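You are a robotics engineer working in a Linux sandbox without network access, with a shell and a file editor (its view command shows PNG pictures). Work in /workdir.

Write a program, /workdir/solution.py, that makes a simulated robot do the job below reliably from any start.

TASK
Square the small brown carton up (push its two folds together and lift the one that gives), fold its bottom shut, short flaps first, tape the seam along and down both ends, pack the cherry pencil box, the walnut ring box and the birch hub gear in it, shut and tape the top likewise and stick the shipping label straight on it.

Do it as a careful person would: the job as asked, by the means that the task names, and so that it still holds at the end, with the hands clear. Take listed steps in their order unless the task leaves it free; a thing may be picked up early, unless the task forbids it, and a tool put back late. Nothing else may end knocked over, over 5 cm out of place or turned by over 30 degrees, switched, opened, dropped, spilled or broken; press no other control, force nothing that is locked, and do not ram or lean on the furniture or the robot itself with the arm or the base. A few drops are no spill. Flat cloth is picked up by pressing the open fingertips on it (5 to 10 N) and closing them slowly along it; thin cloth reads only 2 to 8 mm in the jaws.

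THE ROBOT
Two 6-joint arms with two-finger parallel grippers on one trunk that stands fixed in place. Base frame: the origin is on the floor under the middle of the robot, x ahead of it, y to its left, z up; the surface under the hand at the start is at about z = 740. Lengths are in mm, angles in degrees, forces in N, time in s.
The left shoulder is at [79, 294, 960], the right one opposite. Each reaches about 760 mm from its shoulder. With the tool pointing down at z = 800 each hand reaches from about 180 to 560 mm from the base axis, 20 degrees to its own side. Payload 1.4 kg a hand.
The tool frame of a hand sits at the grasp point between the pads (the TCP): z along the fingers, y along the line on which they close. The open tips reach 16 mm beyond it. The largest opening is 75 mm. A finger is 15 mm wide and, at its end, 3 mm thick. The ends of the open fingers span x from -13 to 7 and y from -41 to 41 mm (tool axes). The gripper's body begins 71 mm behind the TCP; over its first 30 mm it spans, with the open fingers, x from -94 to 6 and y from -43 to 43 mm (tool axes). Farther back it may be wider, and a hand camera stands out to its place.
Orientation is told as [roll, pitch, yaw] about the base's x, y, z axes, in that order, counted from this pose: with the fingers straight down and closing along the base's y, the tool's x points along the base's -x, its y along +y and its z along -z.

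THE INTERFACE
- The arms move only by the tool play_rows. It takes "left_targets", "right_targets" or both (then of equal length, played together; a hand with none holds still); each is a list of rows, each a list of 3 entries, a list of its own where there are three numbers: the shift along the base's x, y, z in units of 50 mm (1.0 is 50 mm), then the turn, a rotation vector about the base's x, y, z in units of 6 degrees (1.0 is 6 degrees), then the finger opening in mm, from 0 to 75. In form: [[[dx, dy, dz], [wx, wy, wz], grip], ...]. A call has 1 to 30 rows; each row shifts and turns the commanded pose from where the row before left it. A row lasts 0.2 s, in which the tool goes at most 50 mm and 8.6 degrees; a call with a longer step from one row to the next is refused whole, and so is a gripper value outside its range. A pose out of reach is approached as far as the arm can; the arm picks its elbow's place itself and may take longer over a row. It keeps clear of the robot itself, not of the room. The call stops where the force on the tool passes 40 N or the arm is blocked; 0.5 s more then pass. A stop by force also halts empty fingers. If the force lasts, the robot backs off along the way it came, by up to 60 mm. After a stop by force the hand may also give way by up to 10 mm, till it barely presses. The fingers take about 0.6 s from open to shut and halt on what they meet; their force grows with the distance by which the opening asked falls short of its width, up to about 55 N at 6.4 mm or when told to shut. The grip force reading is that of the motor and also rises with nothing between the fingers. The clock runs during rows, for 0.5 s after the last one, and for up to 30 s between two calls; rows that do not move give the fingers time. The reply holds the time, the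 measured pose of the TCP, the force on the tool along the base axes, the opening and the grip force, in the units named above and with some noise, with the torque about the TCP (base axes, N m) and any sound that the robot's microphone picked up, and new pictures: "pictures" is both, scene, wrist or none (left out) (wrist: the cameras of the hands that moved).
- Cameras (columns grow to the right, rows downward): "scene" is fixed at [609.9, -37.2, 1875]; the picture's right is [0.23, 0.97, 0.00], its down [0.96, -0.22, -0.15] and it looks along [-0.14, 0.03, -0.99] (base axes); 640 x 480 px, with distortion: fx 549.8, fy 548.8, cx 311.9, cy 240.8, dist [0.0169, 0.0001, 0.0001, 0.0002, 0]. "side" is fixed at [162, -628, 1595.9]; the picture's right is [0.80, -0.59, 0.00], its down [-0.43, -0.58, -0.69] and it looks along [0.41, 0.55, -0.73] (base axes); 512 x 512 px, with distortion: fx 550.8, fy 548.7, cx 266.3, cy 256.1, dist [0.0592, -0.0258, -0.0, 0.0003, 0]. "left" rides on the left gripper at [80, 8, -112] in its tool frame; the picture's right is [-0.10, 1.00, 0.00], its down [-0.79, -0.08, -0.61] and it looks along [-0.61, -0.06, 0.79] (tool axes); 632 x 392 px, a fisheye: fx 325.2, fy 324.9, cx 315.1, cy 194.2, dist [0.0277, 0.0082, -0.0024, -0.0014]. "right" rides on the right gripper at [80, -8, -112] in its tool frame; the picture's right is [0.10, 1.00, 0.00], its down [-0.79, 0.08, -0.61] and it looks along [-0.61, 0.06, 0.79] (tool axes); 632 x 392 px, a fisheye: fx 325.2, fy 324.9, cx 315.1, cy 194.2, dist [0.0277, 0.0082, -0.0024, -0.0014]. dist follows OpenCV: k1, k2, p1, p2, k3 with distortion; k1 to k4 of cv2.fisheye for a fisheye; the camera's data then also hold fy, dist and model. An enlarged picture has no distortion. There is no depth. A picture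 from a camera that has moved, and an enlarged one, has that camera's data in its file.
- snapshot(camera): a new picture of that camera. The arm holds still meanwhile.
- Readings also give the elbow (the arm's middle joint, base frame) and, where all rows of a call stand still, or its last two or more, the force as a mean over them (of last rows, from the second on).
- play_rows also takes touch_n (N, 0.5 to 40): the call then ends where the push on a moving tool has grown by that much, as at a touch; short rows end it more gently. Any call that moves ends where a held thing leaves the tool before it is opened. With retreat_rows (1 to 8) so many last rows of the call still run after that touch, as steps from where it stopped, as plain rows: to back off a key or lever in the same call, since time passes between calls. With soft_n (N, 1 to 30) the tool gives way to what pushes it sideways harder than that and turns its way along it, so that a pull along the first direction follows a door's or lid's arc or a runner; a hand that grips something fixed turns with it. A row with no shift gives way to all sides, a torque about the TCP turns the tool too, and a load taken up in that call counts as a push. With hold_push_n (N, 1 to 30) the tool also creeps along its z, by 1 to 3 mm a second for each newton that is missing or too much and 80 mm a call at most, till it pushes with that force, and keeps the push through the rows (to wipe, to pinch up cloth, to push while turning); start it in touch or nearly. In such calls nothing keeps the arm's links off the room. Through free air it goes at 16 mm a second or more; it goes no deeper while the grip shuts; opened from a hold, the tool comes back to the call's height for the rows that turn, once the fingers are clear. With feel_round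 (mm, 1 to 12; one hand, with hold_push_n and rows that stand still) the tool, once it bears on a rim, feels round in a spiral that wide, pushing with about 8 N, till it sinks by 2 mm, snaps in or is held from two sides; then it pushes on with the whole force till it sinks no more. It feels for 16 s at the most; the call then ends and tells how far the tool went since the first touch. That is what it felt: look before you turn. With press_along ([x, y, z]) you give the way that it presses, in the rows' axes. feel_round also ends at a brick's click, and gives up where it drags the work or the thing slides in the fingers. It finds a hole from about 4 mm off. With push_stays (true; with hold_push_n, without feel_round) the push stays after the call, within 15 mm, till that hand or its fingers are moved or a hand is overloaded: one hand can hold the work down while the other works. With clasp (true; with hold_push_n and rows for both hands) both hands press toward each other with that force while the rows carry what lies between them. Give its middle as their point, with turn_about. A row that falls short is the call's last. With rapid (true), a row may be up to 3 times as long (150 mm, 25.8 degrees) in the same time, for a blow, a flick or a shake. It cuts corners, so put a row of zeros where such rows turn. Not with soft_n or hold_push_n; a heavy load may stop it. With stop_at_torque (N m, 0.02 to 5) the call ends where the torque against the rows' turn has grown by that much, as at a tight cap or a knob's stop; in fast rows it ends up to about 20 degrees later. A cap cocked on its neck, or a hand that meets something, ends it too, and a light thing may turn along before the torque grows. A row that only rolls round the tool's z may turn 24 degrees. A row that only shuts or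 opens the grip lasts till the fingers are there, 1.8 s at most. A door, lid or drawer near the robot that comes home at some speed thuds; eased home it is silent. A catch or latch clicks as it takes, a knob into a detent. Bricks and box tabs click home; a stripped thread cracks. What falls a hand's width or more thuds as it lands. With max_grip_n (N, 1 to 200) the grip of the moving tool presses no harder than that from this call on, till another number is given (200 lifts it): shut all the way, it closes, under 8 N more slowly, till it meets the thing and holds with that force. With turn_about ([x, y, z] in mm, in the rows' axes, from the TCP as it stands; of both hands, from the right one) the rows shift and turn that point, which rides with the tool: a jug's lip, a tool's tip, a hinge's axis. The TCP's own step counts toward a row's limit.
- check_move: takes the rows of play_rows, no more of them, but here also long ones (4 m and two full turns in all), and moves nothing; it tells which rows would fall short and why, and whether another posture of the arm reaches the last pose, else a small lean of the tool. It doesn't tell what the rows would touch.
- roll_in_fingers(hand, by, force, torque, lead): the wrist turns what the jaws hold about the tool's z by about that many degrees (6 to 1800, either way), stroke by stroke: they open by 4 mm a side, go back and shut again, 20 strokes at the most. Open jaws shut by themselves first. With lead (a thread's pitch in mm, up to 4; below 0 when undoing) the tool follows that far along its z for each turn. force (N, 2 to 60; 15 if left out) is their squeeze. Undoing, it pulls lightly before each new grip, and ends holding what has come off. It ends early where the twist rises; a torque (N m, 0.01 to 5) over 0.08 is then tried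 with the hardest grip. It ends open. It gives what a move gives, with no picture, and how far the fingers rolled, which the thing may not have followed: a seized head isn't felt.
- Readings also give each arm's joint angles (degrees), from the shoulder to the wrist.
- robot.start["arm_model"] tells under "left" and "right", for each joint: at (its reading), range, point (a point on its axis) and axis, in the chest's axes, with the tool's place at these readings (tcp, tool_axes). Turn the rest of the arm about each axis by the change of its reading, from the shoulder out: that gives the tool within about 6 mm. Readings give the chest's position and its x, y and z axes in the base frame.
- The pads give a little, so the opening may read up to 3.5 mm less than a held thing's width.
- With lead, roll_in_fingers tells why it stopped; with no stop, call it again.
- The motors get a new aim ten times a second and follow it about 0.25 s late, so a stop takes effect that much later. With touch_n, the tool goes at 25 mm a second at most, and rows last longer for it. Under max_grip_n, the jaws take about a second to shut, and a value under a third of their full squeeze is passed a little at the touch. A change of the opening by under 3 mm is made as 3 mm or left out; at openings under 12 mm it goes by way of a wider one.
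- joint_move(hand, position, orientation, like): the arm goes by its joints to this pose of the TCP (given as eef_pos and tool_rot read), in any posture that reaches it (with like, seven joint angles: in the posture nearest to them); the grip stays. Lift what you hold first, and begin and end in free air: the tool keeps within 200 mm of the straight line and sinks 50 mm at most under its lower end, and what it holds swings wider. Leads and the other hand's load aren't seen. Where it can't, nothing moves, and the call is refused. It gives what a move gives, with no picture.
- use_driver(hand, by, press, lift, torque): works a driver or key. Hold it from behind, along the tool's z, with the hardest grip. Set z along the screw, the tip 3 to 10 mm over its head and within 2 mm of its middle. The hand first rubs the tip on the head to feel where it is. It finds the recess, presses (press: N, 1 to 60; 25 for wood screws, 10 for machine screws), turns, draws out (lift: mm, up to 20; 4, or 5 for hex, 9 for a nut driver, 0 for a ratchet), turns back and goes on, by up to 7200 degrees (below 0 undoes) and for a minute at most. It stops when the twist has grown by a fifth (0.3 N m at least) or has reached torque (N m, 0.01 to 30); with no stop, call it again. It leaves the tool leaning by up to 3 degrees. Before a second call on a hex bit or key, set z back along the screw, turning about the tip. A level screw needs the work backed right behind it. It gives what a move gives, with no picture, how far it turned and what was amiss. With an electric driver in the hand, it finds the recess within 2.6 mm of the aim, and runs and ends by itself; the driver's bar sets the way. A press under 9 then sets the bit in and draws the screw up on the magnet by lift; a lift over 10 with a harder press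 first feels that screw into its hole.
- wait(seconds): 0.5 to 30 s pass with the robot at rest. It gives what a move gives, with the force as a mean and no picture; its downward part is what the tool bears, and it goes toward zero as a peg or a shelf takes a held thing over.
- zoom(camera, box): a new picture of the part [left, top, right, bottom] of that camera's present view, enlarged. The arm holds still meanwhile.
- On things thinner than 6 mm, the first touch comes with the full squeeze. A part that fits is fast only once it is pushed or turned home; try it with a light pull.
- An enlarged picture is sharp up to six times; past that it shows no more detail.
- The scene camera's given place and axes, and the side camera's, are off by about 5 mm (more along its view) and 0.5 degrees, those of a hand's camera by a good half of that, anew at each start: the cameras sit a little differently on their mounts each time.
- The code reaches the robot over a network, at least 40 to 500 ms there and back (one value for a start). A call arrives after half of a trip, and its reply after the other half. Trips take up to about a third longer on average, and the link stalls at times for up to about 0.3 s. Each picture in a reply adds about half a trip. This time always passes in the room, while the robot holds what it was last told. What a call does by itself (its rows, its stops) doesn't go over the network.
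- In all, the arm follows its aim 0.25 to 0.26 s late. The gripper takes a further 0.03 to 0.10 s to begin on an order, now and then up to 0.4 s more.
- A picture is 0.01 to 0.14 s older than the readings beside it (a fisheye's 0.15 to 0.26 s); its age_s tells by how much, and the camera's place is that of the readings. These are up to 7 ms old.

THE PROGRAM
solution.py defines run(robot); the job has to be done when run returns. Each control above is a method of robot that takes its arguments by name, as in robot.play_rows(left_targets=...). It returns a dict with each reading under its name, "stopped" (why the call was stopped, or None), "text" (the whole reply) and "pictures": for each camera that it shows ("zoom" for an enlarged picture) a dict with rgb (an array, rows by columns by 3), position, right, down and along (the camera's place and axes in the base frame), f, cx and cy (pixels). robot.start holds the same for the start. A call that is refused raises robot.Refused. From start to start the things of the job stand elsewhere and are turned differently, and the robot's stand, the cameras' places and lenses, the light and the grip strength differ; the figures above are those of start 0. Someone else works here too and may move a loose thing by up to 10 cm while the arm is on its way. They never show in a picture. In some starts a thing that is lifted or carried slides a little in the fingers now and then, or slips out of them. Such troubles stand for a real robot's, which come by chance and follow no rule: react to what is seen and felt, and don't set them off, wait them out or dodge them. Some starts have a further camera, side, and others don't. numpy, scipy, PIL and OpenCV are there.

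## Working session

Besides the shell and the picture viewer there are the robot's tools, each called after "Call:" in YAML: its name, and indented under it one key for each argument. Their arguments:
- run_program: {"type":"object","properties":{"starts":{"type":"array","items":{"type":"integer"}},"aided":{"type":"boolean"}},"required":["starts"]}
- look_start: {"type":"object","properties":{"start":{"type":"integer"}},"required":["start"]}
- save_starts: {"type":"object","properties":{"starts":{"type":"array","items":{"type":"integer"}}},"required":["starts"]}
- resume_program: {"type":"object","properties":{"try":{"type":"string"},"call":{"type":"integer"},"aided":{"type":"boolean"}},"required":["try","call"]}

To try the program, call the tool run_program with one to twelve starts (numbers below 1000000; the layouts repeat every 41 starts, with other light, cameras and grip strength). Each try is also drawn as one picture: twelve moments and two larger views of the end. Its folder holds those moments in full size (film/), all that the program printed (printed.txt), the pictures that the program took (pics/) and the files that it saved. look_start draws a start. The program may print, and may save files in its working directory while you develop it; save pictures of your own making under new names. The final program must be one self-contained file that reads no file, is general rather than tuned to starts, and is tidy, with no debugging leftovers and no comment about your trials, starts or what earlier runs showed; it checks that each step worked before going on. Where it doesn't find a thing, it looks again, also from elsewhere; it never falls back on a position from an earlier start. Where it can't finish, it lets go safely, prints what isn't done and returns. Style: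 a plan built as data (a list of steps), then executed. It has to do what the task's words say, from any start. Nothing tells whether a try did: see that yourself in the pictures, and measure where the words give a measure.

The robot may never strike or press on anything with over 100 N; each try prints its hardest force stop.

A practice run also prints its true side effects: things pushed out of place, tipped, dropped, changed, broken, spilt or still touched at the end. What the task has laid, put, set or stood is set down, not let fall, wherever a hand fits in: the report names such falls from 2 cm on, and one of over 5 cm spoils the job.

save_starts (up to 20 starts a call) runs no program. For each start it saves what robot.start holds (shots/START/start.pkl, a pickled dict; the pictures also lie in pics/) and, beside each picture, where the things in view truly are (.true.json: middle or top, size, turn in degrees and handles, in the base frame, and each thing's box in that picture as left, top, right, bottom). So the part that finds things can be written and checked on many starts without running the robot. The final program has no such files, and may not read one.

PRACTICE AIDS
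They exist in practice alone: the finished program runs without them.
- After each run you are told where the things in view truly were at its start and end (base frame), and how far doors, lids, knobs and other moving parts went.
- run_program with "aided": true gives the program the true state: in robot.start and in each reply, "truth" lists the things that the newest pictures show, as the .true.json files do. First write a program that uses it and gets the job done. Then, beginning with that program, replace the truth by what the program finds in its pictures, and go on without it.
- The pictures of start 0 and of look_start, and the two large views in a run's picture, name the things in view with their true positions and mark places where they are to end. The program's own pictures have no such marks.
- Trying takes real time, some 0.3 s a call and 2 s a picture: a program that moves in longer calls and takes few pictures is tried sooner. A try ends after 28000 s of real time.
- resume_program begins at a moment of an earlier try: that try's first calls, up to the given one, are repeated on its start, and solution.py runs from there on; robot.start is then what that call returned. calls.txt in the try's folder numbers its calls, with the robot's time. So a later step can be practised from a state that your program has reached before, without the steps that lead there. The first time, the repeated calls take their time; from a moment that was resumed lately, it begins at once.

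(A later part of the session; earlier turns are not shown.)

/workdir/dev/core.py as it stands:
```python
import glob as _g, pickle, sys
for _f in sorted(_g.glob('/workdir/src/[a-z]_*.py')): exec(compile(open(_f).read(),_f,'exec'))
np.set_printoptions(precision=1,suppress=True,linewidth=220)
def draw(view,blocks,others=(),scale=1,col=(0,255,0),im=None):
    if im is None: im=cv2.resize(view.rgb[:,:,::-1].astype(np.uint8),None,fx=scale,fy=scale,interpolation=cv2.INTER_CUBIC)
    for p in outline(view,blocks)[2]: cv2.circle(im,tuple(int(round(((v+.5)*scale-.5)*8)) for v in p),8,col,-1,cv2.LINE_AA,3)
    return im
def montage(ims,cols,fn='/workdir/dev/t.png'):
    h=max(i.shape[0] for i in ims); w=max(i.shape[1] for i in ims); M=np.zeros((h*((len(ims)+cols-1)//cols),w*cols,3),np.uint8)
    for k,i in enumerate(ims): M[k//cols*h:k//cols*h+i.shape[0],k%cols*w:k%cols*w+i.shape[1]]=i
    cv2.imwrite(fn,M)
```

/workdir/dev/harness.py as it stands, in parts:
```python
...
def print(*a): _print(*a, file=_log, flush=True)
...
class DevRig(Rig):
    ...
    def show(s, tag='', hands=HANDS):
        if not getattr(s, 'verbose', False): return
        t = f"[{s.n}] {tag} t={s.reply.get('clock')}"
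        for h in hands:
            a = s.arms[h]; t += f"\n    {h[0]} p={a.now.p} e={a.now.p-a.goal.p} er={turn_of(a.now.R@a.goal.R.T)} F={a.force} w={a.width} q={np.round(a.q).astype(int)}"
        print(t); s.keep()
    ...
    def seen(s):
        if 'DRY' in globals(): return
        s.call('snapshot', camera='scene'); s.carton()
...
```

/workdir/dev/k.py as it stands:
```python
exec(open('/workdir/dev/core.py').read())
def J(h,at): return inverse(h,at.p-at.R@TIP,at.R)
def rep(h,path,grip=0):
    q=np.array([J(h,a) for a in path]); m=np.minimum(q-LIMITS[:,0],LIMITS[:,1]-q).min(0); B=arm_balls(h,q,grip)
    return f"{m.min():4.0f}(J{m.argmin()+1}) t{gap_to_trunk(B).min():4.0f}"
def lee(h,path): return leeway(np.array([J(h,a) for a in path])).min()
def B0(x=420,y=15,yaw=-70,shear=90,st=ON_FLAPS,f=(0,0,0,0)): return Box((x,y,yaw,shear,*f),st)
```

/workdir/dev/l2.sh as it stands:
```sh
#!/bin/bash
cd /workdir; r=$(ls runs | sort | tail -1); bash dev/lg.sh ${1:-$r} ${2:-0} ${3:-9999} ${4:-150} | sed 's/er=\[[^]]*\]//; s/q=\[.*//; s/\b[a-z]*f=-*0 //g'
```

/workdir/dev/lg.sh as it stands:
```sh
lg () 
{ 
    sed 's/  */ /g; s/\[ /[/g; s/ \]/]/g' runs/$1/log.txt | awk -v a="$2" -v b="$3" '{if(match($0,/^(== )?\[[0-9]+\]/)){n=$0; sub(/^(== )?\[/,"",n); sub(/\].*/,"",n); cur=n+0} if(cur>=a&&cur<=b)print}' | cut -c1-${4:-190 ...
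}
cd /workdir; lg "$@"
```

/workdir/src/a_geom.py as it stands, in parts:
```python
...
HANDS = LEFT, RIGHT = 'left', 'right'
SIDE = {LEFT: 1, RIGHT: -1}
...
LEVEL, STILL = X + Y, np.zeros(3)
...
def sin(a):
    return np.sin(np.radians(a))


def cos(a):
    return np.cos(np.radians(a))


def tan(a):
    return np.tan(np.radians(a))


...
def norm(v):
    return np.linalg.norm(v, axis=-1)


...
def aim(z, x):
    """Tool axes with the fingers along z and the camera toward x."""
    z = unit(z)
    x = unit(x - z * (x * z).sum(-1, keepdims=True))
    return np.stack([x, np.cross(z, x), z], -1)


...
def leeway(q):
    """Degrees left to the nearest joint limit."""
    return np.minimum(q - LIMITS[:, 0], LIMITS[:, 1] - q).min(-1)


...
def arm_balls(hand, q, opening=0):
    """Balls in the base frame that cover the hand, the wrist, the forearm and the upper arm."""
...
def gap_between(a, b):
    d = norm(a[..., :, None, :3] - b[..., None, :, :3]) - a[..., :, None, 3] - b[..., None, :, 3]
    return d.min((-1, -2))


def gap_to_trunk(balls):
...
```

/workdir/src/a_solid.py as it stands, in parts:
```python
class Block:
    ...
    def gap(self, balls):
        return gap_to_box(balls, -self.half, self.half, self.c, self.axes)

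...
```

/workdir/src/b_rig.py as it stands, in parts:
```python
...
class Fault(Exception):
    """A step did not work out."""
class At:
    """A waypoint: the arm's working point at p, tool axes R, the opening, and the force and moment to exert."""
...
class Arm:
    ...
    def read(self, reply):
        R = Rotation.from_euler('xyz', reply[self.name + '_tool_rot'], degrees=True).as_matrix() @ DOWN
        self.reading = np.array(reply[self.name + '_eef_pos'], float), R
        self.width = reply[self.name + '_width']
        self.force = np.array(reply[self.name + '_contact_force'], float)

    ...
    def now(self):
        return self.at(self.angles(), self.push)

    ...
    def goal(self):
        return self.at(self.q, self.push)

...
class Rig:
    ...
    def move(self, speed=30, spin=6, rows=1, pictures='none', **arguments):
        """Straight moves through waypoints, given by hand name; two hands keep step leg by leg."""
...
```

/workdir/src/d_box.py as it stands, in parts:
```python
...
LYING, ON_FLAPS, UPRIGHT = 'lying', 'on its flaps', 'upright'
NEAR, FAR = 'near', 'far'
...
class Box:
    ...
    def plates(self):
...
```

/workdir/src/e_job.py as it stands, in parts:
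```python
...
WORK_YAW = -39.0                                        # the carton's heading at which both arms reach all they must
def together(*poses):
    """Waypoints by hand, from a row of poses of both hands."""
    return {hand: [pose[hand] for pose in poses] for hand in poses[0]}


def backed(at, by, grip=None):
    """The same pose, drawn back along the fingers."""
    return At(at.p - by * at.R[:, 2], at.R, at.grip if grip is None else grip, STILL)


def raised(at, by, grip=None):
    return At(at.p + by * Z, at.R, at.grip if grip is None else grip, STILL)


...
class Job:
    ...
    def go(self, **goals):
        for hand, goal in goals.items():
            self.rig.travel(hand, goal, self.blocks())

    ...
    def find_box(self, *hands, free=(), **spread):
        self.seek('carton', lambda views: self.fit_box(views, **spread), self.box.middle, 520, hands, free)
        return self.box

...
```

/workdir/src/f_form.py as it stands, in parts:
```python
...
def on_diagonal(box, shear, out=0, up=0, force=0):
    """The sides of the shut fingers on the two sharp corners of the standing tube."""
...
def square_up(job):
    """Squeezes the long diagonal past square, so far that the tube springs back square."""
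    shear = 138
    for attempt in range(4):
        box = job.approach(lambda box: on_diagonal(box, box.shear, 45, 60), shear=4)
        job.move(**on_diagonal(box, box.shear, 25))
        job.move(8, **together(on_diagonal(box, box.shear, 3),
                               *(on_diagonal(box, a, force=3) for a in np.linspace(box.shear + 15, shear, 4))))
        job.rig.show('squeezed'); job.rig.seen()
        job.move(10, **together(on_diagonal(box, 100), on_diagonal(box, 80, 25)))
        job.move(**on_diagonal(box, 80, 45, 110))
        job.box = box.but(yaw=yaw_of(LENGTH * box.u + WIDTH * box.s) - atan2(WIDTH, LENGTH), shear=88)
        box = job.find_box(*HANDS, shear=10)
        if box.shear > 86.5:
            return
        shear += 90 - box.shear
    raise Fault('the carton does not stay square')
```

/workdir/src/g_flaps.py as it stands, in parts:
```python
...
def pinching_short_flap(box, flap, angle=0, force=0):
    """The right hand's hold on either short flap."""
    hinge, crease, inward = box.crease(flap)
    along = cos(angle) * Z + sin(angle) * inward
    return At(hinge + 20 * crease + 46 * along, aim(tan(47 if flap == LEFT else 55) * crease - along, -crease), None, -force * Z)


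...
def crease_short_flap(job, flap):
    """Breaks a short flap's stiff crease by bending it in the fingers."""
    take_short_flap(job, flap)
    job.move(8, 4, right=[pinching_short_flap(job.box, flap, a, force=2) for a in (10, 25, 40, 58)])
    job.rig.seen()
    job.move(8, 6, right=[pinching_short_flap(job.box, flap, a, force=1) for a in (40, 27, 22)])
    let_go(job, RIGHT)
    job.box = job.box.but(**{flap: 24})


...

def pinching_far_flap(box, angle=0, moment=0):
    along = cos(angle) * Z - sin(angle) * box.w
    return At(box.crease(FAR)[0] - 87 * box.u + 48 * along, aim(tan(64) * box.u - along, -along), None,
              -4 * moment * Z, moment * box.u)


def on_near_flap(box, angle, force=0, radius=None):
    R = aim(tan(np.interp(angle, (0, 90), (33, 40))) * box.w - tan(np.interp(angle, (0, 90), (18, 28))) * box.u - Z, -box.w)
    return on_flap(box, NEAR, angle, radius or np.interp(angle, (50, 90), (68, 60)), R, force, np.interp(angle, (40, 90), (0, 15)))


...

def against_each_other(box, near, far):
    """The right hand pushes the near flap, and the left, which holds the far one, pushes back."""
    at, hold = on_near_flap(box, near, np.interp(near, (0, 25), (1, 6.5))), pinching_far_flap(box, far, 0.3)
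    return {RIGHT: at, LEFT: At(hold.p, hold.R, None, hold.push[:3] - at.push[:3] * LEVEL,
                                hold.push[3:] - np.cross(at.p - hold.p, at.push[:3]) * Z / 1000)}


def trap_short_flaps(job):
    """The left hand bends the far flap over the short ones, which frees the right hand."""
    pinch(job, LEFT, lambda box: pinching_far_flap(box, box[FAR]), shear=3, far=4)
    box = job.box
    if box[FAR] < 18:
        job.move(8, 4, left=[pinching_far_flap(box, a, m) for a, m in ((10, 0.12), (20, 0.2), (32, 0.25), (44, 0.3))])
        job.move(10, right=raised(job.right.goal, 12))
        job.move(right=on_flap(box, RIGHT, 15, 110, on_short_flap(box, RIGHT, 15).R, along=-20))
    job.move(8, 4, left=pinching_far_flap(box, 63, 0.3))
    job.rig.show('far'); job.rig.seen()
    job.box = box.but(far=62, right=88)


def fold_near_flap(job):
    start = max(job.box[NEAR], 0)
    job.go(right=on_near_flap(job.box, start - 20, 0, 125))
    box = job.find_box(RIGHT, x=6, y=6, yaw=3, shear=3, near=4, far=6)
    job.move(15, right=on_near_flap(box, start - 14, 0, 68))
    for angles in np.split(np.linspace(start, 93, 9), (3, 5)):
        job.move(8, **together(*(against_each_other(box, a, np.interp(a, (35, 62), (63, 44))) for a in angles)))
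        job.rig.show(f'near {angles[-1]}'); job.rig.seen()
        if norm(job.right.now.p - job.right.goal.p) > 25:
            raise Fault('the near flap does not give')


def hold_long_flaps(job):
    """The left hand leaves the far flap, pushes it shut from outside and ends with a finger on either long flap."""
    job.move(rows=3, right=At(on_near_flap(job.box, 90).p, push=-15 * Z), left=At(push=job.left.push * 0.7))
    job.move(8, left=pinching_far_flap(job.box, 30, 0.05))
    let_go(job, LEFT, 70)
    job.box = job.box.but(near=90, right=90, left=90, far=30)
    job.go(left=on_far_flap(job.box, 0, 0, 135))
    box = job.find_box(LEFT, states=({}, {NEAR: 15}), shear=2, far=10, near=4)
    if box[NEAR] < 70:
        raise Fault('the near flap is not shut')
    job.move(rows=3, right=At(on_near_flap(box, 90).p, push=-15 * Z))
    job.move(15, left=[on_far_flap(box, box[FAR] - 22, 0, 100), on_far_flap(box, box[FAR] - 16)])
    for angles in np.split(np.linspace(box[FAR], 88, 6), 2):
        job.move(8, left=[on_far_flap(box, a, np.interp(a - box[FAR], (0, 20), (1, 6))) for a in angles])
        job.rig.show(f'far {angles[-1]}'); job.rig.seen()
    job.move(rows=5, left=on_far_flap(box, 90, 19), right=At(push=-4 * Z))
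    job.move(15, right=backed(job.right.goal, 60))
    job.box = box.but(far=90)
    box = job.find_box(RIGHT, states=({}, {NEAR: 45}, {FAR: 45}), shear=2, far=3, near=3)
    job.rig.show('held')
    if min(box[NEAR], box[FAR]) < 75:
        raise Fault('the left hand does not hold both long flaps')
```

```bash
cd /workdir; cat > dev/o15.py <<'E'
exec(open('/workdir/dev/k.py').read())
def P(box, flap, angle, al, r, lean, cam):
    hinge, crease, inward = box.crease(flap)
    along = cos(angle) * Z + sin(angle) * inward
    return At(hinge + al * crease + r * along, aim(tan(lean) * crease - along, cam*crease), None, STILL)
for (x,y,yaw) in ((432,-55,-39),(402,-35,-39),(410,0,-75)):
  b=B0(x,y,yaw,90); Pl=b.plates()
  for flap in (RIGHT,LEFT):
    for h in HANDS:
      for top in (58,45):
        res=[]
        for al in (-40,-20,0,20,30,40,50):
          for lean in range(-60,61,5):
            for cam in (-1,1):
              path=[P(b,flap,a,al,48,lean,cam) for a in np.linspace(0,top,5)]
              path+=[backed(path[0],65),backed(path[2],85)]
              q=np.array([J(h,a) for a in path]); le=leeway(q).min()
              if le<3: continue
              B=arm_balls(h,q,3)
              g=min(Pl[k].gap(B).min() for k in (5,7, 1 if flap==RIGHT else 3))
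              res.append((min(le,g,gap_to_trunk(B).min()-14),round(le),round(g),al,lean,cam))
        res.sort(reverse=True); print(x,yaw,flap,h,top,[r[1:] for r in res[:3]])
E
python3 dev/o15.py; bash dev/l2.sh 082_start1 138 175 150
```

```text
432 -39 right left 58 []
432 -39 right left 45 []
432 -39 right right 58 [(10, 8, 0, 25, -1), (21, 3, 0, 30, -1), (29, 2, 20, 35, -1)]
432 -39 right right 45 [(19, 22, 20, 30, -1), (29, 18, 20, 35, -1), (17, 17, 30, 30, -1)]
432 -39 left left 58 []
432 -39 left left 45 []
432 -39 left right 58 [(14, 0, -20, 25, -1), (26, -2, 20, 35, -1), (27, -2, 50, 40, -1)]
432 -39 left right 45 [(16, 20, 0, 25, -1), (14, 15, 20, 25, -1), (25, 12, 0, 30, -1)]
402 -39 right left 58 []
402 -39 right left 45 []
402 -39 right right 58 [(8, 9, -20, 20, -1), (16, 8, 0, 25, -1), (4, 6, 0, 20, -1)]
402 -39 right right 45 [(23, 22, 20, 30, -1), (33, 18, 20, 35, -1), (22, 17, 30, 30, -1)]
402 -39 left left 58 []
402 -39 left left 45 []
402 -39 left right 58 [(19, 0, -20, 25, -1), (27, -2, 20, 35, -1), (29, -2, 50, 40, -1)]
402 -39 left right 45 [(20, 20, 0, 25, -1), (19, 15, 20, 25, -1), (29, 12, 0, 30, -1)]
410 -75 right left 58 [(9, -8, -20, 60, 1), (3, -9, -40, 60, 1), (7, -9, 20, 55, 1)]
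410 -75 right left 45 [(8, -2, 40, 60, -1), (8, -3, 30, 60, -1), (8, -7, 50, 60, -1)]
410 -75 right right 58 [(22, 2, 20, 35, -1), (24, -2, 50, 40, -1), (11, -2, 30, 30, -1)]
410 -75 right right 45 [(26, 18, 20, 35, -1), (34, 16, 20, 40, -1), (16, 22, 20, 30, -1)]
410 -75 left left 58 [(11, -30, 50, 60, -1), (3, -35, 30, 60, -1), (7, -41, 40, 60, -1)]
410 -75 left left 45 [(4, 3, 40, 50, -1), (12, -1, 30, 55, -1), (14, -1, 40, 55, -1)]
410 -75 left right 58 [(20, -2, 20, 35, -1), (28, -2, 50, 40, -1), (16, -2, 40, 35, -1)]
410 -75 left right 45 [(10, 12, 0, 30, -1), (20, 8, 20, 35, -1), (30, 8, 20, 40, -1)]
[138] fit True [423.6 0.1 -99.7 93.3 1.2 0.2 1.7 -9.7] d=[-4.1 2.5 -0.3 5.3] cnt=[[283, 249], [75, 75], [70, 42]] |s|=2.2 err [-2.4 0.8 0.5] 0.3
 C [350.0, 8.0, 866.0] yaw -100.0 tilt 90 bbf=-9 fbf=1 lbf=2 btf=1 ltf=-1 rtf=1 bw=87 lw=93 rw=93
== [138] 7 crease the right short flap t=None
[143] fit True [423.1 0.5 -99.8 94.1 1.5 -0.3 1.9 -10.2] d=[-0.5 0.3 -0 0.8] cnt=[[191, 167], [103, 99]] |s|=1.7 err [-3.1 0.1 0.5] 0.2
 C [350.0, 8.0, 866.0] yaw -100.0 tilt 90 bbf=-9 fbf=1 lbf=2 btf=1 rtf=1 bw=87 lw=93 rw=93
[145] pinch t=241.5
 r p=[423.7 -111.4 958.6] e=[-0.4 0.2 -0.4]  F=[-0.7 0.7 2.2] w=2.6 
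 C [346.0, -126.0, 877.0] yaw -31.0 tilt 91 bbf=-9 fbf=1 lbf=1 rbf=-6 btf=1 rtf=1 bw=95 lw=85 rw=85
 C [348.0, -123.0, 869.0] yaw -18.0 tilt 84 bbf=-19 fbf=17 lbf=-2 rbf=52 btf=1 ftf=-1 rtf=1 bw=108 lw=72 rw=72
== [153] 8 crease the left short flap t=257.3
[157] fit True [390.6 -68.3 -26.9 81 0.4 23.5 2.9 -13.6] d=[-11.4 -13.3 12.1 -13.1] cnt=[[217, 198], [71, 65]] |s|=5.0 err [-1.1 1.7 0.5] 0.1
 C [347.0, -132.0, 866.0] yaw -27.0 tilt 90 bbf=-13 fbf=4 lbf=-1 rbf=23 btf=1 ftf=2 ltf=-1 bw=99 lw=81 rw=81
[161] fit True [390.5 -68.3 -26.8 81.1 -0.9 24.2 3 -13.9] d=[-0.1 -0 0.2 0.1] cnt=[[239, 219], [85, 80]] |s|=0.8 err [-0.9 1.5 0.5] 0.2
 C [347.0, -132.0, 866.0] yaw -27.0 tilt 90 bbf=-13 fbf=4 lbf=-1 rbf=23 btf=1 ftf=2 ltf=-1 bw=99 lw=81 rw=81
[163] pinch t=269.1
 r p=[301.8 -1.8 957.3] e=[-0.4 -0.6 -1.7]  F=[-0.3 0.4 -0.2] w=2.6 
 C [339.0, -103.0, 875.0] yaw -39.0 tilt 91 bbf=-13 fbf=4 lbf=-6 rbf=23 btf=1 ftf=1 ltf=-1 bw=99 lw=81 rw=81
 C [421.0, -79.0, 860.0] yaw -35.0 tilt 76 bbf=-13 fbf=3 lbf=3 rbf=23 btf=1 ftf=-83 ltf=-1 bw=91 lw=89 rw=89
== [171] 9 turn the tape gun for the taping t=282.0
[175] tape gun True [338.5 -448 10.5] d=[0.6 0.9 0.6] cnt=[[49, 40], [81, 81]] |s|=0.8 true [339.0, -449.0, 769.0] 10.0
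```

```bash
cd /workdir; for s in 1 2 9 12 18 22 25 36; do echo "--- $s"; awk '/== .* 6 square/{f=1} /== .* 9 turn/{f=0} f' runs/082_start$s/log.txt | grep -E "^ +C |squeezed|pinch" | sed -E 's/ +C \[[^]]*\]//; s/ (btf|ltf|rtf|ftf)=-?[0-9]( |$)/ /g;s/ (btf|ltf|rtf|ftf)=-?[0-9]( |$)/ /g; s/ bw=[0-9]+//; s/ rw=[0-9]+//; s/t=[0-9.]+//' | awk '{printf "%s |", $0} END{print ""}' | sed -E 's/ +/ /g; s/yaw //g; s/tilt /t/g' | cut -c1-900; done
```

```text
--- 1
 -75.0 t90 bbf=-9 fbf=0 lbf=0 rbf=0 lw=24 |[131] squeezed | -112.0 t90 bbf=-6 lbf=5 rbf=0 rtf=1 lw=135 | -100.0 t90 bbf=-9 fbf=1 lbf=2 rbf=0 lw=93 | -100.0 t90 bbf=-9 fbf=1 lbf=2 rbf=0 lw=93 |[145] pinch | -31.0 t91 bbf=-9 fbf=1 lbf=1 rbf=-6 lw=85 | -18.0 t84 bbf=-19 fbf=17 lbf=-2 rbf=52 lw=72 | -27.0 t90 bbf=-13 fbf=4 lbf=-1 rbf=23 lw=81 | -27.0 t90 bbf=-13 fbf=4 lbf=-1 rbf=23 lw=81 |[163] pinch | -39.0 t91 bbf=-13 fbf=4 lbf=-6 rbf=23 lw=81 | -35.0 t76 bbf=-13 fbf=3 lbf=3 rbf=23 ftf=-83 lw=89 |
--- 2
 -75.0 t90 bbf=-8 fbf=0 lbf=-0 rbf=0 lw=24 |[138] squeezed | -112.0 t90 bbf=-6 lbf=6 rbf=0 rtf=1 lw=135 | -100.0 t90 bbf=-8 fbf=1 lbf=2 rbf=0 lw=94 | -100.0 t90 bbf=-8 fbf=1 lbf=2 rbf=0 lw=94 |[152] pinch | -31.0 t91 bbf=-8 fbf=1 lbf=1 rbf=-6 | -20.0 t85 bbf=-15 fbf=13 lbf=-1 rbf=50 lw=76 | -27.0 t90 bbf=-12 fbf=1 lbf=-1 rbf=22 lw=82 | -27.0 t90 bbf=-12 fbf=1 lbf=-1 rbf=22 lw=82 |[170] pinch | -39.0 t91 bbf=-12 fbf=1 lbf=-6 rbf=22 lw=82 | -46.0 t86 bbf=-12 fbf=-1 lbf=52 rbf=22 lw=88 |
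--- 9
 -74.0 t90 bbf=-8 fbf=0 lbf=0 rbf=0 lw=22 |[314] squeezed | -110.0 t90 bbf=-6 lbf=5 rbf=0 rtf=1 lw=135 | -100.0 t90 bbf=-8 fbf=1 lbf=2 rbf=0 lw=92 | -100.0 t90 bbf=-8 fbf=1 lbf=2 rbf=0 lw=92 |[328] pinch | -31.0 t92 bbf=-8 fbf=1 lbf=1 rbf=-6 | -21.0 t85 bbf=-16 fbf=13 lbf=-1 rbf=51 lw=75 | -28.0 t90 bbf=-12 fbf=1 lbf=-1 rbf=23 rtf=1 lw=81 | -28.0 t90 bbf=-12 fbf=1 lbf=-1 rbf=23 lw=81 |[346] pinch | -39.0 t90 bbf=-12 fbf=1 lbf=-6 rbf=23 lw=81 | -47.0 t88 bbf=-12 fbf=-2 lbf=53 rbf=23 lw=87 |
--- 12
 -75.0 t90 bbf=-5 fbf=0 lbf=0 rbf=0 lw=26 |[232] squeezed | -113.0 t91 bbf=-4 lbf=7 rbf=2 rtf=1 lw=135 | -100.0 t90 bbf=-5 fbf=0 lbf=2 rbf=2 lw=93 | -100.0 t90 bbf=-5 fbf=0 lbf=2 rbf=2 lw=93 |[246] pinch | -33.0 t92 bbf=-5 fbf=0 lbf=1 rbf=-6 | -25.0 t86 bbf=-11 fbf=7 lbf=1 rbf=51 lw=79 | -30.0 t90 bbf=-8 fbf=0 lbf=1 rbf=23 lw=82 | -30.0 t90 bbf=-8 fbf=0 lbf=1 rbf=23 lw=82 |[264] pinch | -38.0 t92 bbf=-8 fbf=0 lbf=-6 rbf=23 lw=82 | -44.0 t88 bbf=-8 fbf=0 lbf=53 rbf=23 lw=87 |
--- 18
 -74.0 t90 bbf=-8 fbf=0 lbf=0 rbf=0 lw=23 |[112] squeezed | -113.0 t90 bbf=-6 lbf=8 rbf=-0 rtf=1 lw=135 | -101.0 t90 bbf=-8 fbf=1 lbf=2 rbf=0 lw=94 | -101.0 t90 bbf=-8 fbf=1 lbf=2 rbf=0 lw=94 |[126] pinch | -31.0 t91 bbf=-8 fbf=1 lbf=1 rbf=-6 lw=86 | -19.0 t84 bbf=-17 fbf=15 lbf=-2 rbf=51 lw=74 | -28.0 t90 bbf=-13 fbf=1 lbf=-2 rbf=23 lw=82 | -28.0 t90 bbf=-13 fbf=1 lbf=-2 rbf=23 lw=82 |[144] pinch | -38.0 t91 bbf=-13 fbf=1 lbf=-6 rbf=23 lw=82 | -46.0 t87 bbf=-13 fbf=1 lbf=52 rbf=23 lw=90 |
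--- 22
 -74.0 t90 bbf=-7 fbf=0 lbf=0 rbf=0 lw=25 |[191] squeezed | -112.0 t91 bbf=-5 lbf=7 rbf=1 rtf=1 lw=135 | -98.0 t90 bbf=-6 fbf=1 lbf=2 rbf=1 lw=94 | -98.0 t90 bbf=-6 fbf=1 lbf=2 rbf=1 lw=94 |[205] pinch | -31.0 t91 bbf=-6 fbf=1 lbf=1 rbf=-6 lw=85 | -23.0 t86 bbf=-11 fbf=9 lbf=1 rbf=51 lw=78 | -28.0 t90 bbf=-10 fbf=1 lbf=1 rbf=22 lw=82 | -28.0 t90 bbf=-10 fbf=1 lbf=1 rbf=22 lw=82 |[223] pinch | -38.0 t91 bbf=-10 fbf=1 lbf=-6 rbf=22 lw=82 | -45.0 t88 bbf=-10 fbf=-0 lbf=53 rbf=22 lw=87 |
--- 25
 -76.0 t90 bbf=-7 fbf=0 lbf=0 rbf=0 lw=25 |[196] squeezed | -112.0 t90 bbf=-5 lbf=9 rbf=-1 rtf=1 lw=135 | -101.0 t90 bbf=-7 fbf=1 lbf=2 rbf=-1 lw=95 | -101.0 t90 bbf=-7 fbf=1 lbf=2 rbf=-1 lw=95 |[210] pinch | -29.0 t91 bbf=-7 fbf=1 lbf=1 rbf=-6 lw=86 | -17.0 t84 bbf=-16 fbf=15 lbf=-1 rbf=50 lw=74 | -25.0 t90 bbf=-11 fbf=-0 lbf=-2 rbf=22 lw=82 | -25.0 t90 bbf=-11 fbf=-0 lbf=-2 rbf=22 lw=82 |[228] pinch | -38.0 t91 bbf=-11 fbf=-0 lbf=-6 rbf=22 lw=82 | -46.0 t86 bbf=-11 fbf=2 lbf=52 rbf=22 lw=88 |
--- 36
 -75.0 t90 bbf=-8 fbf=0 lbf=0 rbf=0 lw=23 |[278] squeezed | -113.0 t91 bbf=-6 lbf=8 rbf=-0 rtf=-0 lw=135 | -102.0 t90 bbf=-8 fbf=1 lbf=2 rbf=-0 lw=93 | -102.0 t90 bbf=-8 fbf=1 lbf=2 rbf=-0 lw=93 |[292] pinch | -29.0 t91 bbf=-8 fbf=1 lbf=1 rbf=-6 lw=85 | -19.0 t85 bbf=-16 fbf=13 lbf=-1 rbf=50 rtf=-0 lw=74 | -26.0 t90 bbf=-12 fbf=0 lbf=-1 rbf=23 rtf=-0 lw=81 | -26.0 t90 bbf=-12 fbf=0 lbf=-1 rbf=23 lw=81 |[310] pinch | -38.0 t91 bbf=-12 fbf=0 lbf=-6 rbf=23 lw=81 | -46.0 t87 bbf=-12 fbf=-0 lbf=52 rbf=23 lw=88 |
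```

```bash
cd /workdir; for s in 2 9 12 18 22 25 36; do echo "--- $s"; awk '/== .* 10 fold/{f=1} /== .* 11 tape|Could not/{f=0} f' runs/082_start$s/log.txt | grep -E "^ +C |^\[[0-9]+\] (92|156|far|near|held)" | sed -E 's/ +C \[[^]]*\]//; s/ (btf|ltf|rtf|ftf)=-?[0-9]( |$)/ /g;s/ (btf|ltf|rtf|ftf)=-?[0-9]( |$)/ /g; s/ bw=[0-9]+//; s/ rw=[0-9]+//; s/t=[0-9.]+//; s/\[[0-9]+\]//; s/bf=//g' | awk '{printf "%s |", $0} END{print ""}' | sed -E 's/ +/ /g; s/yaw //g; s/tilt /t/g; s/\.0//g; s/t90 //g' | cut -c1-700; done
```

```text
--- 2
 -41 b-12 f-1 l22 r22 lw=84 | 92 | -41 b-13 f-1 l93 r100 lw=87 | 156 | -41 b-12 f-1 l166 r100 lw=87 | -41 b-12 f-1 l95 r95 lw=87 | far | -42 t89 b61 f-4 l90 r89 lw=88 | -42 t89 b61 f-4 l90 r89 lw=88 | near 23.25 | -37 b62 f-2 l90 r89 lw=87 | near 46.5 | -33 t91 b59 f3 l90 r88 lw=88 | near 93 | -33 b48 f11 l90 r86 lw=91 | -20 b34 f2 l90 r83 lw=91 |
--- 9
 -43 b-12 f-2 l22 r23 lw=84 | 92 | -43 b-12 f-1 l92 r98 lw=87 | 156 | -43 b-12 f-1 l166 r97 lw=87 | -43 b-12 f-1 l95 r95 lw=87 | far | -43 t89 b61 f-1 l89 r89 lw=88 | -43 t89 b61 f-1 l89 r89 lw=88 | near 23.25 | -42 t89 b62 f14 l89 r89 lw=88 | near 46.5 | -39 b57 f15 l89 r89 lw=87 |
--- 12
 -42 b-8 f0 l22 r23 lw=86 | 92 | -42 b-8 f-2 l100 r99 lw=87 | 156 | -42 b-8 f-2 l165 r97 lw=87 | -42 b-8 f-2 l95 r95 lw=87 | far | -42 b64 f-1 l90 r89 lw=88 | -42 b64 f-1 l90 r89 lw=88 | near 23.25 | -38 b64 f6 l90 r89 lw=87 | near 46.5 | -36 b57 f22 l90 r89 lw=88 | near 93 | -33 b48 f13 l90 r89 lw=87 |
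--- 18
 -41 b-13 f-1 l22 r23 lw=85 | 92 | -41 b-13 f-1 l98 r102 lw=87 | 156 | -41 b-13 f-1 l167 r101 lw=87 | -41 b-13 f-1 l99 r99 lw=87 | far | -40 b63 f-1 l91 r89 lw=88 | -40 b63 f-1 l91 r89 lw=88 | near 23.25 | -37 b64 f18 l91 r89 lw=88 | near 46.5 | -38 b57 f44 l91 r89 lw=88 | near 93 | -38 b46 f90 l91 r90 lw=88 | -38 b31 f90 l91 r90 lw=88 | far 538120439291023 | -38 b61 f90 l91 r90 lw=88 | far 88 | -38 b90 f90 l91 r90 lw=88 | -38 b90 f90 l91 r90 lw=88 | held t=None |
--- 22
 -42 b-10 f-1 l23 r22 lw=85 | 92 | -42 b-10 f-2 l98 r102 lw=88 | 156 | -43 b-10 f-2 l167 r101 lw=87 | -43 b-10 f-2 l100 r100 lw=87 | far | -42 b63 f-1 l90 r89 lw=88 | -42 b63 f-1 l90 r89 lw=88 | near 23.25 | -37 b64 f14 l90 r89 lw=88 | near 46.5 | -36 b57 f22 l90 r89 lw=87 | near 93 | -33 b47 f15 l90 r89 lw=87 |
--- 25
 -41 b-11 f-2 l23 r22 lw=85 | 92 | -41 b-12 f-1 l89 r100 lw=87 | 156 | -41 b-11 f-1 l158 r99 lw=87 | -41 b-11 f-1 l97 r98 lw=87 | far | -43 t87 b59 f-6 l87 r89 lw=88 | -43 t87 b59 f-7 l87 r89 lw=88 | near 23.25 | -39 t87 b59 f-5 l86 r89 lw=87 | near 46.5 | -34 b58 f-2 l86 r89 lw=87 | near 93 | -35 b48 f13 l86 r88 lw=88 | -22 b32 f2 l86 r84 lw=90 |
--- 36
 -41 b-12 f-2 l22 r23 lw=84 | 92 | -41 b-12 f-1 l90 r103 lw=87 | 156 | -41 b-12 f-1 l165 r102 lw=87 | -41 b-12 f-1 l99 r100 lw=87 | far | -42 t89 b62 f-4 l88 r88 lw=89 | -42 t89 b62 f-4 l88 r88 lw=89 | near 23.25 | -41 b64 f21 l88 r88 lw=89 | near 46.5 | -42 b57 f48 l88 r88 lw=90 | near 93 | -41 b45 f90 l90 r90 lw=90 | -41 b31 f90 l90 r90 lw=90 | far 54.35633380311043 | -41 b62 f90 l90 r90 lw=90 | far 88 | -41 b90 f90 l90 r90 lw=90 | -41 b90 f90 l90 r90 lw=90 | held t=None |
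```

```bash
cd /workdir; cp -r src src_bak5; python3 - <<'E'
import re
p='src/g_flaps.py'; s=open(p).read()
s=s.replace('''    return At(hinge + 20 * crease + 46 * along, aim(tan(47 if flap == LEFT else 55) * crease - along, -crease), None, -force * Z)
''','''    lean = np.interp(box.yaw, (-100, WORK_YAW), (45, 31 - 3 * SIDE[flap])) + 14 * (box.stance == UPRIGHT)
    return At(hinge + 12 * crease + 48 * along, aim(tan(lean) * crease - along, -crease), None,
              -force * Z, force / 4 * (0.28 - 0.19 * sin(angle)) * np.cross(Z, inward))
''')
s=s.replace('''    job.move(8, 4, right=[pinching_short_flap(job.box, flap, a, force=2) for a in (10, 25, 40, 58)])
    job.rig.seen()
    job.move(8, 6, right=[pinching_short_flap(job.box, flap, a, force=1) for a in (40, 27, 22)])
''','''    job.move(8, 4, right=[pinching_short_flap(job.box, flap, a, force) for a, force in ((8, 2), (20, 4), (36, 4), (51, 4))])
    job.rig.seen()
    job.move(8, 6, right=[pinching_short_flap(job.box, flap, a, force) for a, force in ((40, 2.5), (28, 1), (22, 0))])
''')
s=s.replace('''def pinching_far_flap(box, angle=0, moment=0):
    along = cos(angle) * Z - sin(angle) * box.w
    return At(box.crease(FAR)[0] - 87 * box.u + 48 * along, aim(tan(64) * box.u - along, -along), None,
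              -4 * moment * Z, moment * box.u)
''','''def pinching_far_flap(box, angle=0, effort=0):
    along = cos(angle) * Z - sin(angle) * box.w
    return At(box.crease(FAR)[0] - 87 * box.u + 48 * along, aim(tan(64) * box.u - along, -along), None,
              -3.5 * effort * Z, effort * (0.37 - 0.16 * sin(angle)) * box.u)
''')
s=s.replace("radius or np.interp(angle, (50, 90), (68, 60)), R, force, np.interp(angle, (40, 90), (0, 15)))","radius or np.interp(angle, (50, 90), (63, 60)), R, force, np.interp(angle, (40, 90), (0, 15)))")
s=s.replace('''def against_each_other(box, near, far):
    """The right hand pushes the near flap, and the left, which holds the far one, pushes back."""
    at, hold = on_near_flap(box, near, np.interp(near, (0, 25), (1, 6.5))), pinching_far_flap(box, far, 0.3)
    return {RIGHT: at, LEFT: At(hold.p, hold.R, None, hold.push[:3] - at.push[:3] * LEVEL,
                                hold.push[3:] - np.cross(at.p - hold.p, at.push[:3]) * Z / 1000)}
''','''def against_each_other(box, angle, force, skew=0):
    """The right hand pushes the near flap and the left, which holds the far one, pushes back;
    by a skew they slide the two long walls past each other."""
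    at, hold = on_near_flap(box, angle, force), pinching_far_flap(box, np.interp(angle, (35, 62), (63, 44)), 1)
    return {RIGHT: At(at.p + skew * box.u, at.R, 0, at.push),
            LEFT: At(hold.p - skew / 2 * box.u, hold.R, None, hold.push[:3] - at.push[:3] * LEVEL,
                     hold.push[3:] - np.cross(at.p - hold.p, at.push[:3]) * Z / 1000)}
''')
s=s.replace("for a, m in ((10, 0.12), (20, 0.2), (32, 0.25), (44, 0.3))])","for a, m in ((10, 0.4), (20, 0.7), (32, 0.9), (44, 1))])")
s=s.replace("left=pinching_far_flap(box, 63, 0.3))","left=pinching_far_flap(box, 63, 1))")
s=s.replace("left=pinching_far_flap(job.box, 30, 0.05))","left=pinching_far_flap(job.box, 30, 0.15))")
a=s.index('def fold_near_flap'); b=s.index('def hold_long_flaps')
s=s[:a]+'''def fold_near_flap(job):
    """Unless the carton is square, a short flap's corner jams the near flap: so it is trued up first."""
    start, skew = max(job.box[NEAR], 0), 0
    job.go(right=on_near_flap(job.box, start - 20, 0, 125))
    box = job.find_box(RIGHT, x=6, y=6, yaw=3, shear=3, near=4, far=6)
    job.move(15, right=on_near_flap(box, start - 14, 0, 66))
    job.move(8, rows=2, **together(against_each_other(box, start, 1), against_each_other(box, start + 2, 3.5)))
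    for _ in range(4 * (box.stance == ON_FLAPS)):
        if abs(job.box.shear - 90) < 1:
            break
        skew += np.clip(4 * (90 - job.box.shear), -10, 10)
        job.move(4, rows=3, **against_each_other(box, start + 2, 3.5, skew))
        job.rig.show(f'skew {skew}', [])
        job.find_box(RIGHT, x=6, y=6, yaw=3, shear=3, near=6, far=4)
    for angles in np.split(np.linspace(start + 10, 93, 8), (2, 4)):
        job.move(8, **together(*(against_each_other(box, a, np.interp(a - start, (2, 30), (3.5, 7)), skew * (93 - a) / 93) for a in angles)))
        job.rig.show(f'near {angles[-1]}'); job.rig.seen()
        if norm(job.right.now.p - job.right.goal.p) > 25:
            raise Fault('the near flap does not give')


'''+s[b:]
open(p,'w').write(s)
p='src/f_form.py'; s=open(p).read()
s=s.replace("    shear = 138\n","    shear = 145\n").replace("shear=88)\n        box = job.find_box(*HANDS, shear=10)\n        if box.shear > 86.5:","shear=96)\n        box = job.find_box(*HANDS, shear=10)\n        if box.shear > 93:").replace("shear += 90 - box.shear","shear += 98 - box.shear")
open(p,'w').write(s)
E
cat > dev/o14.py <<'E'
exec(open('/workdir/dev/k.py').read())
for x,y in ((432,-55),(402,-35),(402,-75),(442,-35),(442,-75)):
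  b=B0(x,y,-39,90); P=b.plates(); o=f'{x} {y}: '
  for flap in (RIGHT,LEFT):
    path=[pinching_short_flap(b,flap,a) for a in (0,15,30,45,51)]; path+=[backed(path[0],65),backed(path[1],85)]
    q=np.array([J(RIGHT,a) for a in path]); B=arm_balls(RIGHT,q,3)
    o+=f"{flap} {rep(RIGHT,path)} near {P[5].gap(B).min():.0f} far {P[7].gap(B).min():.0f} | "
  print(o)
for st,pl in ((ON_FLAPS,(423,0,-100,98)),(ON_FLAPS,(440,15,-108,98)),(ON_FLAPS,(400,-15,-92,98)),(UPRIGHT,(410,13,-86,90)),(UPRIGHT,(432,-55,-39,90)),(UPRIGHT,(402,-35,-39,90))):
  b=B0(*pl,st); P=b.plates(); a=pinching_short_flap(b,RIGHT); path=[a,backed(a,65),raised(a,13)]; q=np.array([J(RIGHT,a) for a in path]); B=arm_balls(RIGHT,q,50)
  print(st,pl,rep(RIGHT,path),P[5].gap(B).min().round(),P[7].gap(B).min().round())
b=B0(410,0,-75,24)
for sh in (138,145,152):
  d=on_diagonal(b,sh); print(sh,[rep(h,[d[h]]) for h in HANDS], gap_between(*[arm_balls(h,J(h,d[h])) for h in HANDS]))
E
python3 dev/o14.py
```

```text
432 -55: right   28(J4) t  63 near 14 far 35 | left   23(J4) t  63 near 3 far 24 | 
402 -35: right   31(J4) t  61 near 14 far 35 | left   26(J4) t  63 near 3 far 24 | 
402 -75: right   30(J4) t  60 near 14 far 35 | left   25(J4) t  60 near 3 far 24 | 
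442 -35: right   26(J4) t  64 near 14 far 35 | left   22(J4) t  65 near 3 far 24 | 
442 -75: right   26(J4) t  63 near 14 far 35 | left   22(J4) t  62 near 3 far 24 | 
on its flaps (423, 0, -100, 98)   46(J4) t  57 27.0 64.0
on its flaps (440, 15, -108, 98)   39(J4) t  59 27.0 64.0
on its flaps (400, -15, -92, 98)   49(J4) t  54 29.0 64.0
upright (410, 13, -86, 90)   37(J3) t  56 13.0 62.0
upright (432, -55, -39, 90)   59(J5) t  64 26.0 61.0
upright (402, -35, -39, 90)   61(J3) t  62 26.0 61.0
138 ['  46(J3) t  63', '  63(J3) t  67'] 125.02395285008328
145 ['  48(J3) t  64', '  63(J3) t  67'] 108.83544704937054
152 ['  50(J3) t  64', '  63(J3) t  67'] 93.77450968289276
```

```bash
cd /workdir; sed -i 's/(45, 31 - 3 \* SIDE\[flap\])) + 14 \* (box.stance == UPRIGHT)/(35, 26 - 2.5 * SIDE[flap])) + 6 * (box.stance == UPRIGHT)/' src/g_flaps.py; python3 dev/o14.py | head -11; cat src/e_survey.py; bash dev/l2.sh 082_start5 0 45 170
```

```text
432 -55: right   16(J4) t  65 near 14 far 25 | left   14(J4) t  65 near 5 far 16 | 
402 -35: right   21(J4) t  63 near 14 far 25 | left   17(J4) t  65 near 5 far 16 | 
402 -75: right   21(J4) t  62 near 14 far 25 | left   17(J4) t  62 near 5 far 16 | 
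442 -35: right   13(J4) t  66 near 14 far 25 | left   12(J4) t  67 near 5 far 16 | 
442 -75: right   14(J4) t  65 near 14 far 25 | left   13(J4) t  65 near 5 far 16 | 
on its flaps (423, 0, -100, 98)   33(J4) t  59 40.0 63.0
on its flaps (440, 15, -108, 98)   27(J4) t  62 40.0 63.0
on its flaps (400, -15, -92, 98)   36(J4) t  58 41.0 63.0
upright (410, 13, -86, 90)   59(J3) t  59 38.0 61.0
upright (432, -55, -39, 90)   46(J4) t  67 45.0 60.0
upright (402, -35, -39, 90)   49(J4) t  65 45.0 60.0

# ----------------------------------------------------------------------------- the survey

LOOKOUTS = {LEFT: ((-120, 380), (60, 230)), RIGHT: ((-120, -430), (60, -230))}      # places on the table, in its axes


def find_table(job):
    """Finds the placard, and from there the table, whose back and left edges are walls."""
    def fitted(thing, views, guesses, reach):
        found = [search(some, thing.model, guesses, grid(reach, 13), thing.kind, 13)[1] for some in (views, views[:1], views[1:3])]
        return job.eyes.locate(views, thing.model, found, (20, 20, 4), 0.45, kind=thing.kind)

    views = []
    for swing in (0, -25, 12):
        job.go(**dict.fromkeys(HANDS, PARKED - swing * np.eye(6)[0]))
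        views = [job.eyes.look(camera) for camera in ('scene', *HANDS)] + views
        placard = fitted(PLACARD, views, [vec(700, -100, a) for a in range(-48, 49, 6)], 420)
        if placard is not None:
            job.places[PLACARD] = placard
            guesses = [placard - 220 * heading(placard[2]) + a * Z for a in range(-16, 17, 2)]
            job.table = fitted(TABLE_TOP, [view.without(job.things()) for view in views], guesses, 200)
            if job.table is not None:
                return
    raise Fault('the table is not to be seen')


def scan(job, view, thing, yaws):
    """The places on the table where a view may show a thing, each with how well it does."""
    step, view = np.clip(thing.span / 25, 5, 10), job.eyes.updated(view).without(job.loose())
    spots = grid(900, step) + job.table * LEVEL + TABLE * Z
    pixels = view.project(spots + thing.shape[0].c[2] * Z)
    near = ndimage.maximum_filter(np.where(view.hidden, 0, view.image(thing.kind)), 15)
    spots = spots[view.shows(pixels) & (job.margin(spots) > 0) & (sample(near, pixels) > 0.4)]
    tiles = [spots[(spots // 200 == tile).all(1)] for tile in np.unique(spots // 200, axis=0)]
    return [search([view], thing.rough, [vec(*tile.mean(0)[:2], a) for a in yaws], tile - tile.mean(0), thing.kind, step) for tile in tiles]


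def look_round(job, sights):
    views = [job.eyes.look()]
    for hand, spots in LOOKOUTS.items():
        for x, y in spots:
            target = set_down([standing(x, y, STILL)], *job.table)[0].c
            views.append(job.look_from_elsewhere(hand, target, sights.setdefault((x, y), []), distance=(400, 560), height=(45, 85)))
        job.park(hand)
    return views


def discover(job, thing, views, sights):
    """Searches the whole table for a thing, and has a closer look at the likeliest places."""
    yaws = job.table[2] + (np.arange(-54, 55, 6) if thing.period == 360 else np.arange(0, thing.period, 6))
    for looked in range(3):
        found = sorted(((*f, view) for view in views for f in scan(job, view, thing, yaws)), key=lambda f: -f[0])
        for score, job.places[thing], view in [f for f in found if f[0] > 0.45 - 0.06 * looked][:3]:
            if job.fit_thing([view, job.eyes.look(around=thing.model(job.places[thing])[0].c, size=thing.span + 240)], thing):
                return
            del job.places[thing]
        views[:] = views[-5:] + look_round(job, sights)
    raise Fault(f'the {thing.name} is not to be seen')


def survey(job):
    """Finds everything; what is found is left out of the search for the rest."""
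    sights = {}
    views = look_round(job, sights)
    for thing in (FLAT_CARTON, GUN, LABEL, *ITEMS):
        discover(job, thing, views, sights)
    x, y, yaw = job.places.pop(FLAT_CARTON)
    job.box = max((flat_box(x, y, wrap(yaw + a)) for a in (0, 180)), key=lambda box: slots_shown(job, box, views))


def slots_shown(job, box, views):
    """How dark the flat carton is where the slots between its upper flaps should be."""
    points = np.array([[box.at(-35 + off, 3, up) for up in (*range(15, 70, 6), *range(-170, -110, 6))] for off in range(-15, 16)])
    darkness = []
    for view in map(job.eyes.updated, views):
        pixels = view.project(points)
        whole = view.shows(pixels).all(0)
        if whole.sum() > 6:
            profile = sample(view.rgb.sum(-1), pixels[:, whole]).mean(1)
            darkness.append(1 - profile.min() / np.median(profile))
    return np.mean(darkness or [0])
== [0] 0 find the table t=0.0
== [6] 1 find the things on it t=None
[23] carton True [361.9 -186 7.8] d=[-3.7 2.8 2.3] cnt=[[45, 35], [89, 43]] |s|=2.0 true [403.0, -41.0, 742.0] -82.0
[24] tape gun True [415.7 -545 4.7] d=[0.1 -6.2 -0.9] cnt=[[40, 30], [3, 0]] |s|=0.4 true [418.0, -550.0, 769.0] 3.0
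[25] label True [505.1 -381.9 23.3] d=[-2.2 -4.6 -0.3] cnt=[[36, 36], [64, 64]] |s|=3.5 true [509.0, -378.0, 815.0] -66.0
[26] pencil box True [310 227.4 132.7] d=[-2.5 2.3 1.1] cnt=[[46, 46], [78, 78]] |s|=0.9 true [310.0, 231.0, 757.0] 133.0
[27] ring box True [242.3 103.9 22.4] d=[-3.3 -2.3 -1.1] cnt=[[16, 16], [60, 50]] |s|=0.3 true [244.0, 106.0, 760.0] 24.0
[28] hub gear True [504.9 175.7 15.1] d=[-0.7 -0.6 -8.4] cnt=[[18, 15], [71, 60]] |s|=0.3 true [506.0, 180.0, 754.0] -45.0
== [28] 2 choose the places of work t=None
[43] fit False [361.9 -186 7.8 2 0 0 0 0] d=[0 0 0 0] cnt=[[191, 96], [77, 46], [103, 42], [137, 50], [160, 54]] |s|=3.4 err [-115.3 -155.2 -0.5] 89.8
 C [403.0, -41.0, 742.0] yaw -82.0 tilt 0 bw=178 rw=2
[45] fit False [361.9 -186 7.8 2 0 0 0 0] d=[0 0 0 0] cnt=[[166, 89]] |s|=0.1 err [-115.3 -155.2 -0.5] 89.8
 C [403.0, -41.0, 742.0] yaw -82.0 tilt 0 bw=178 rw=2
```

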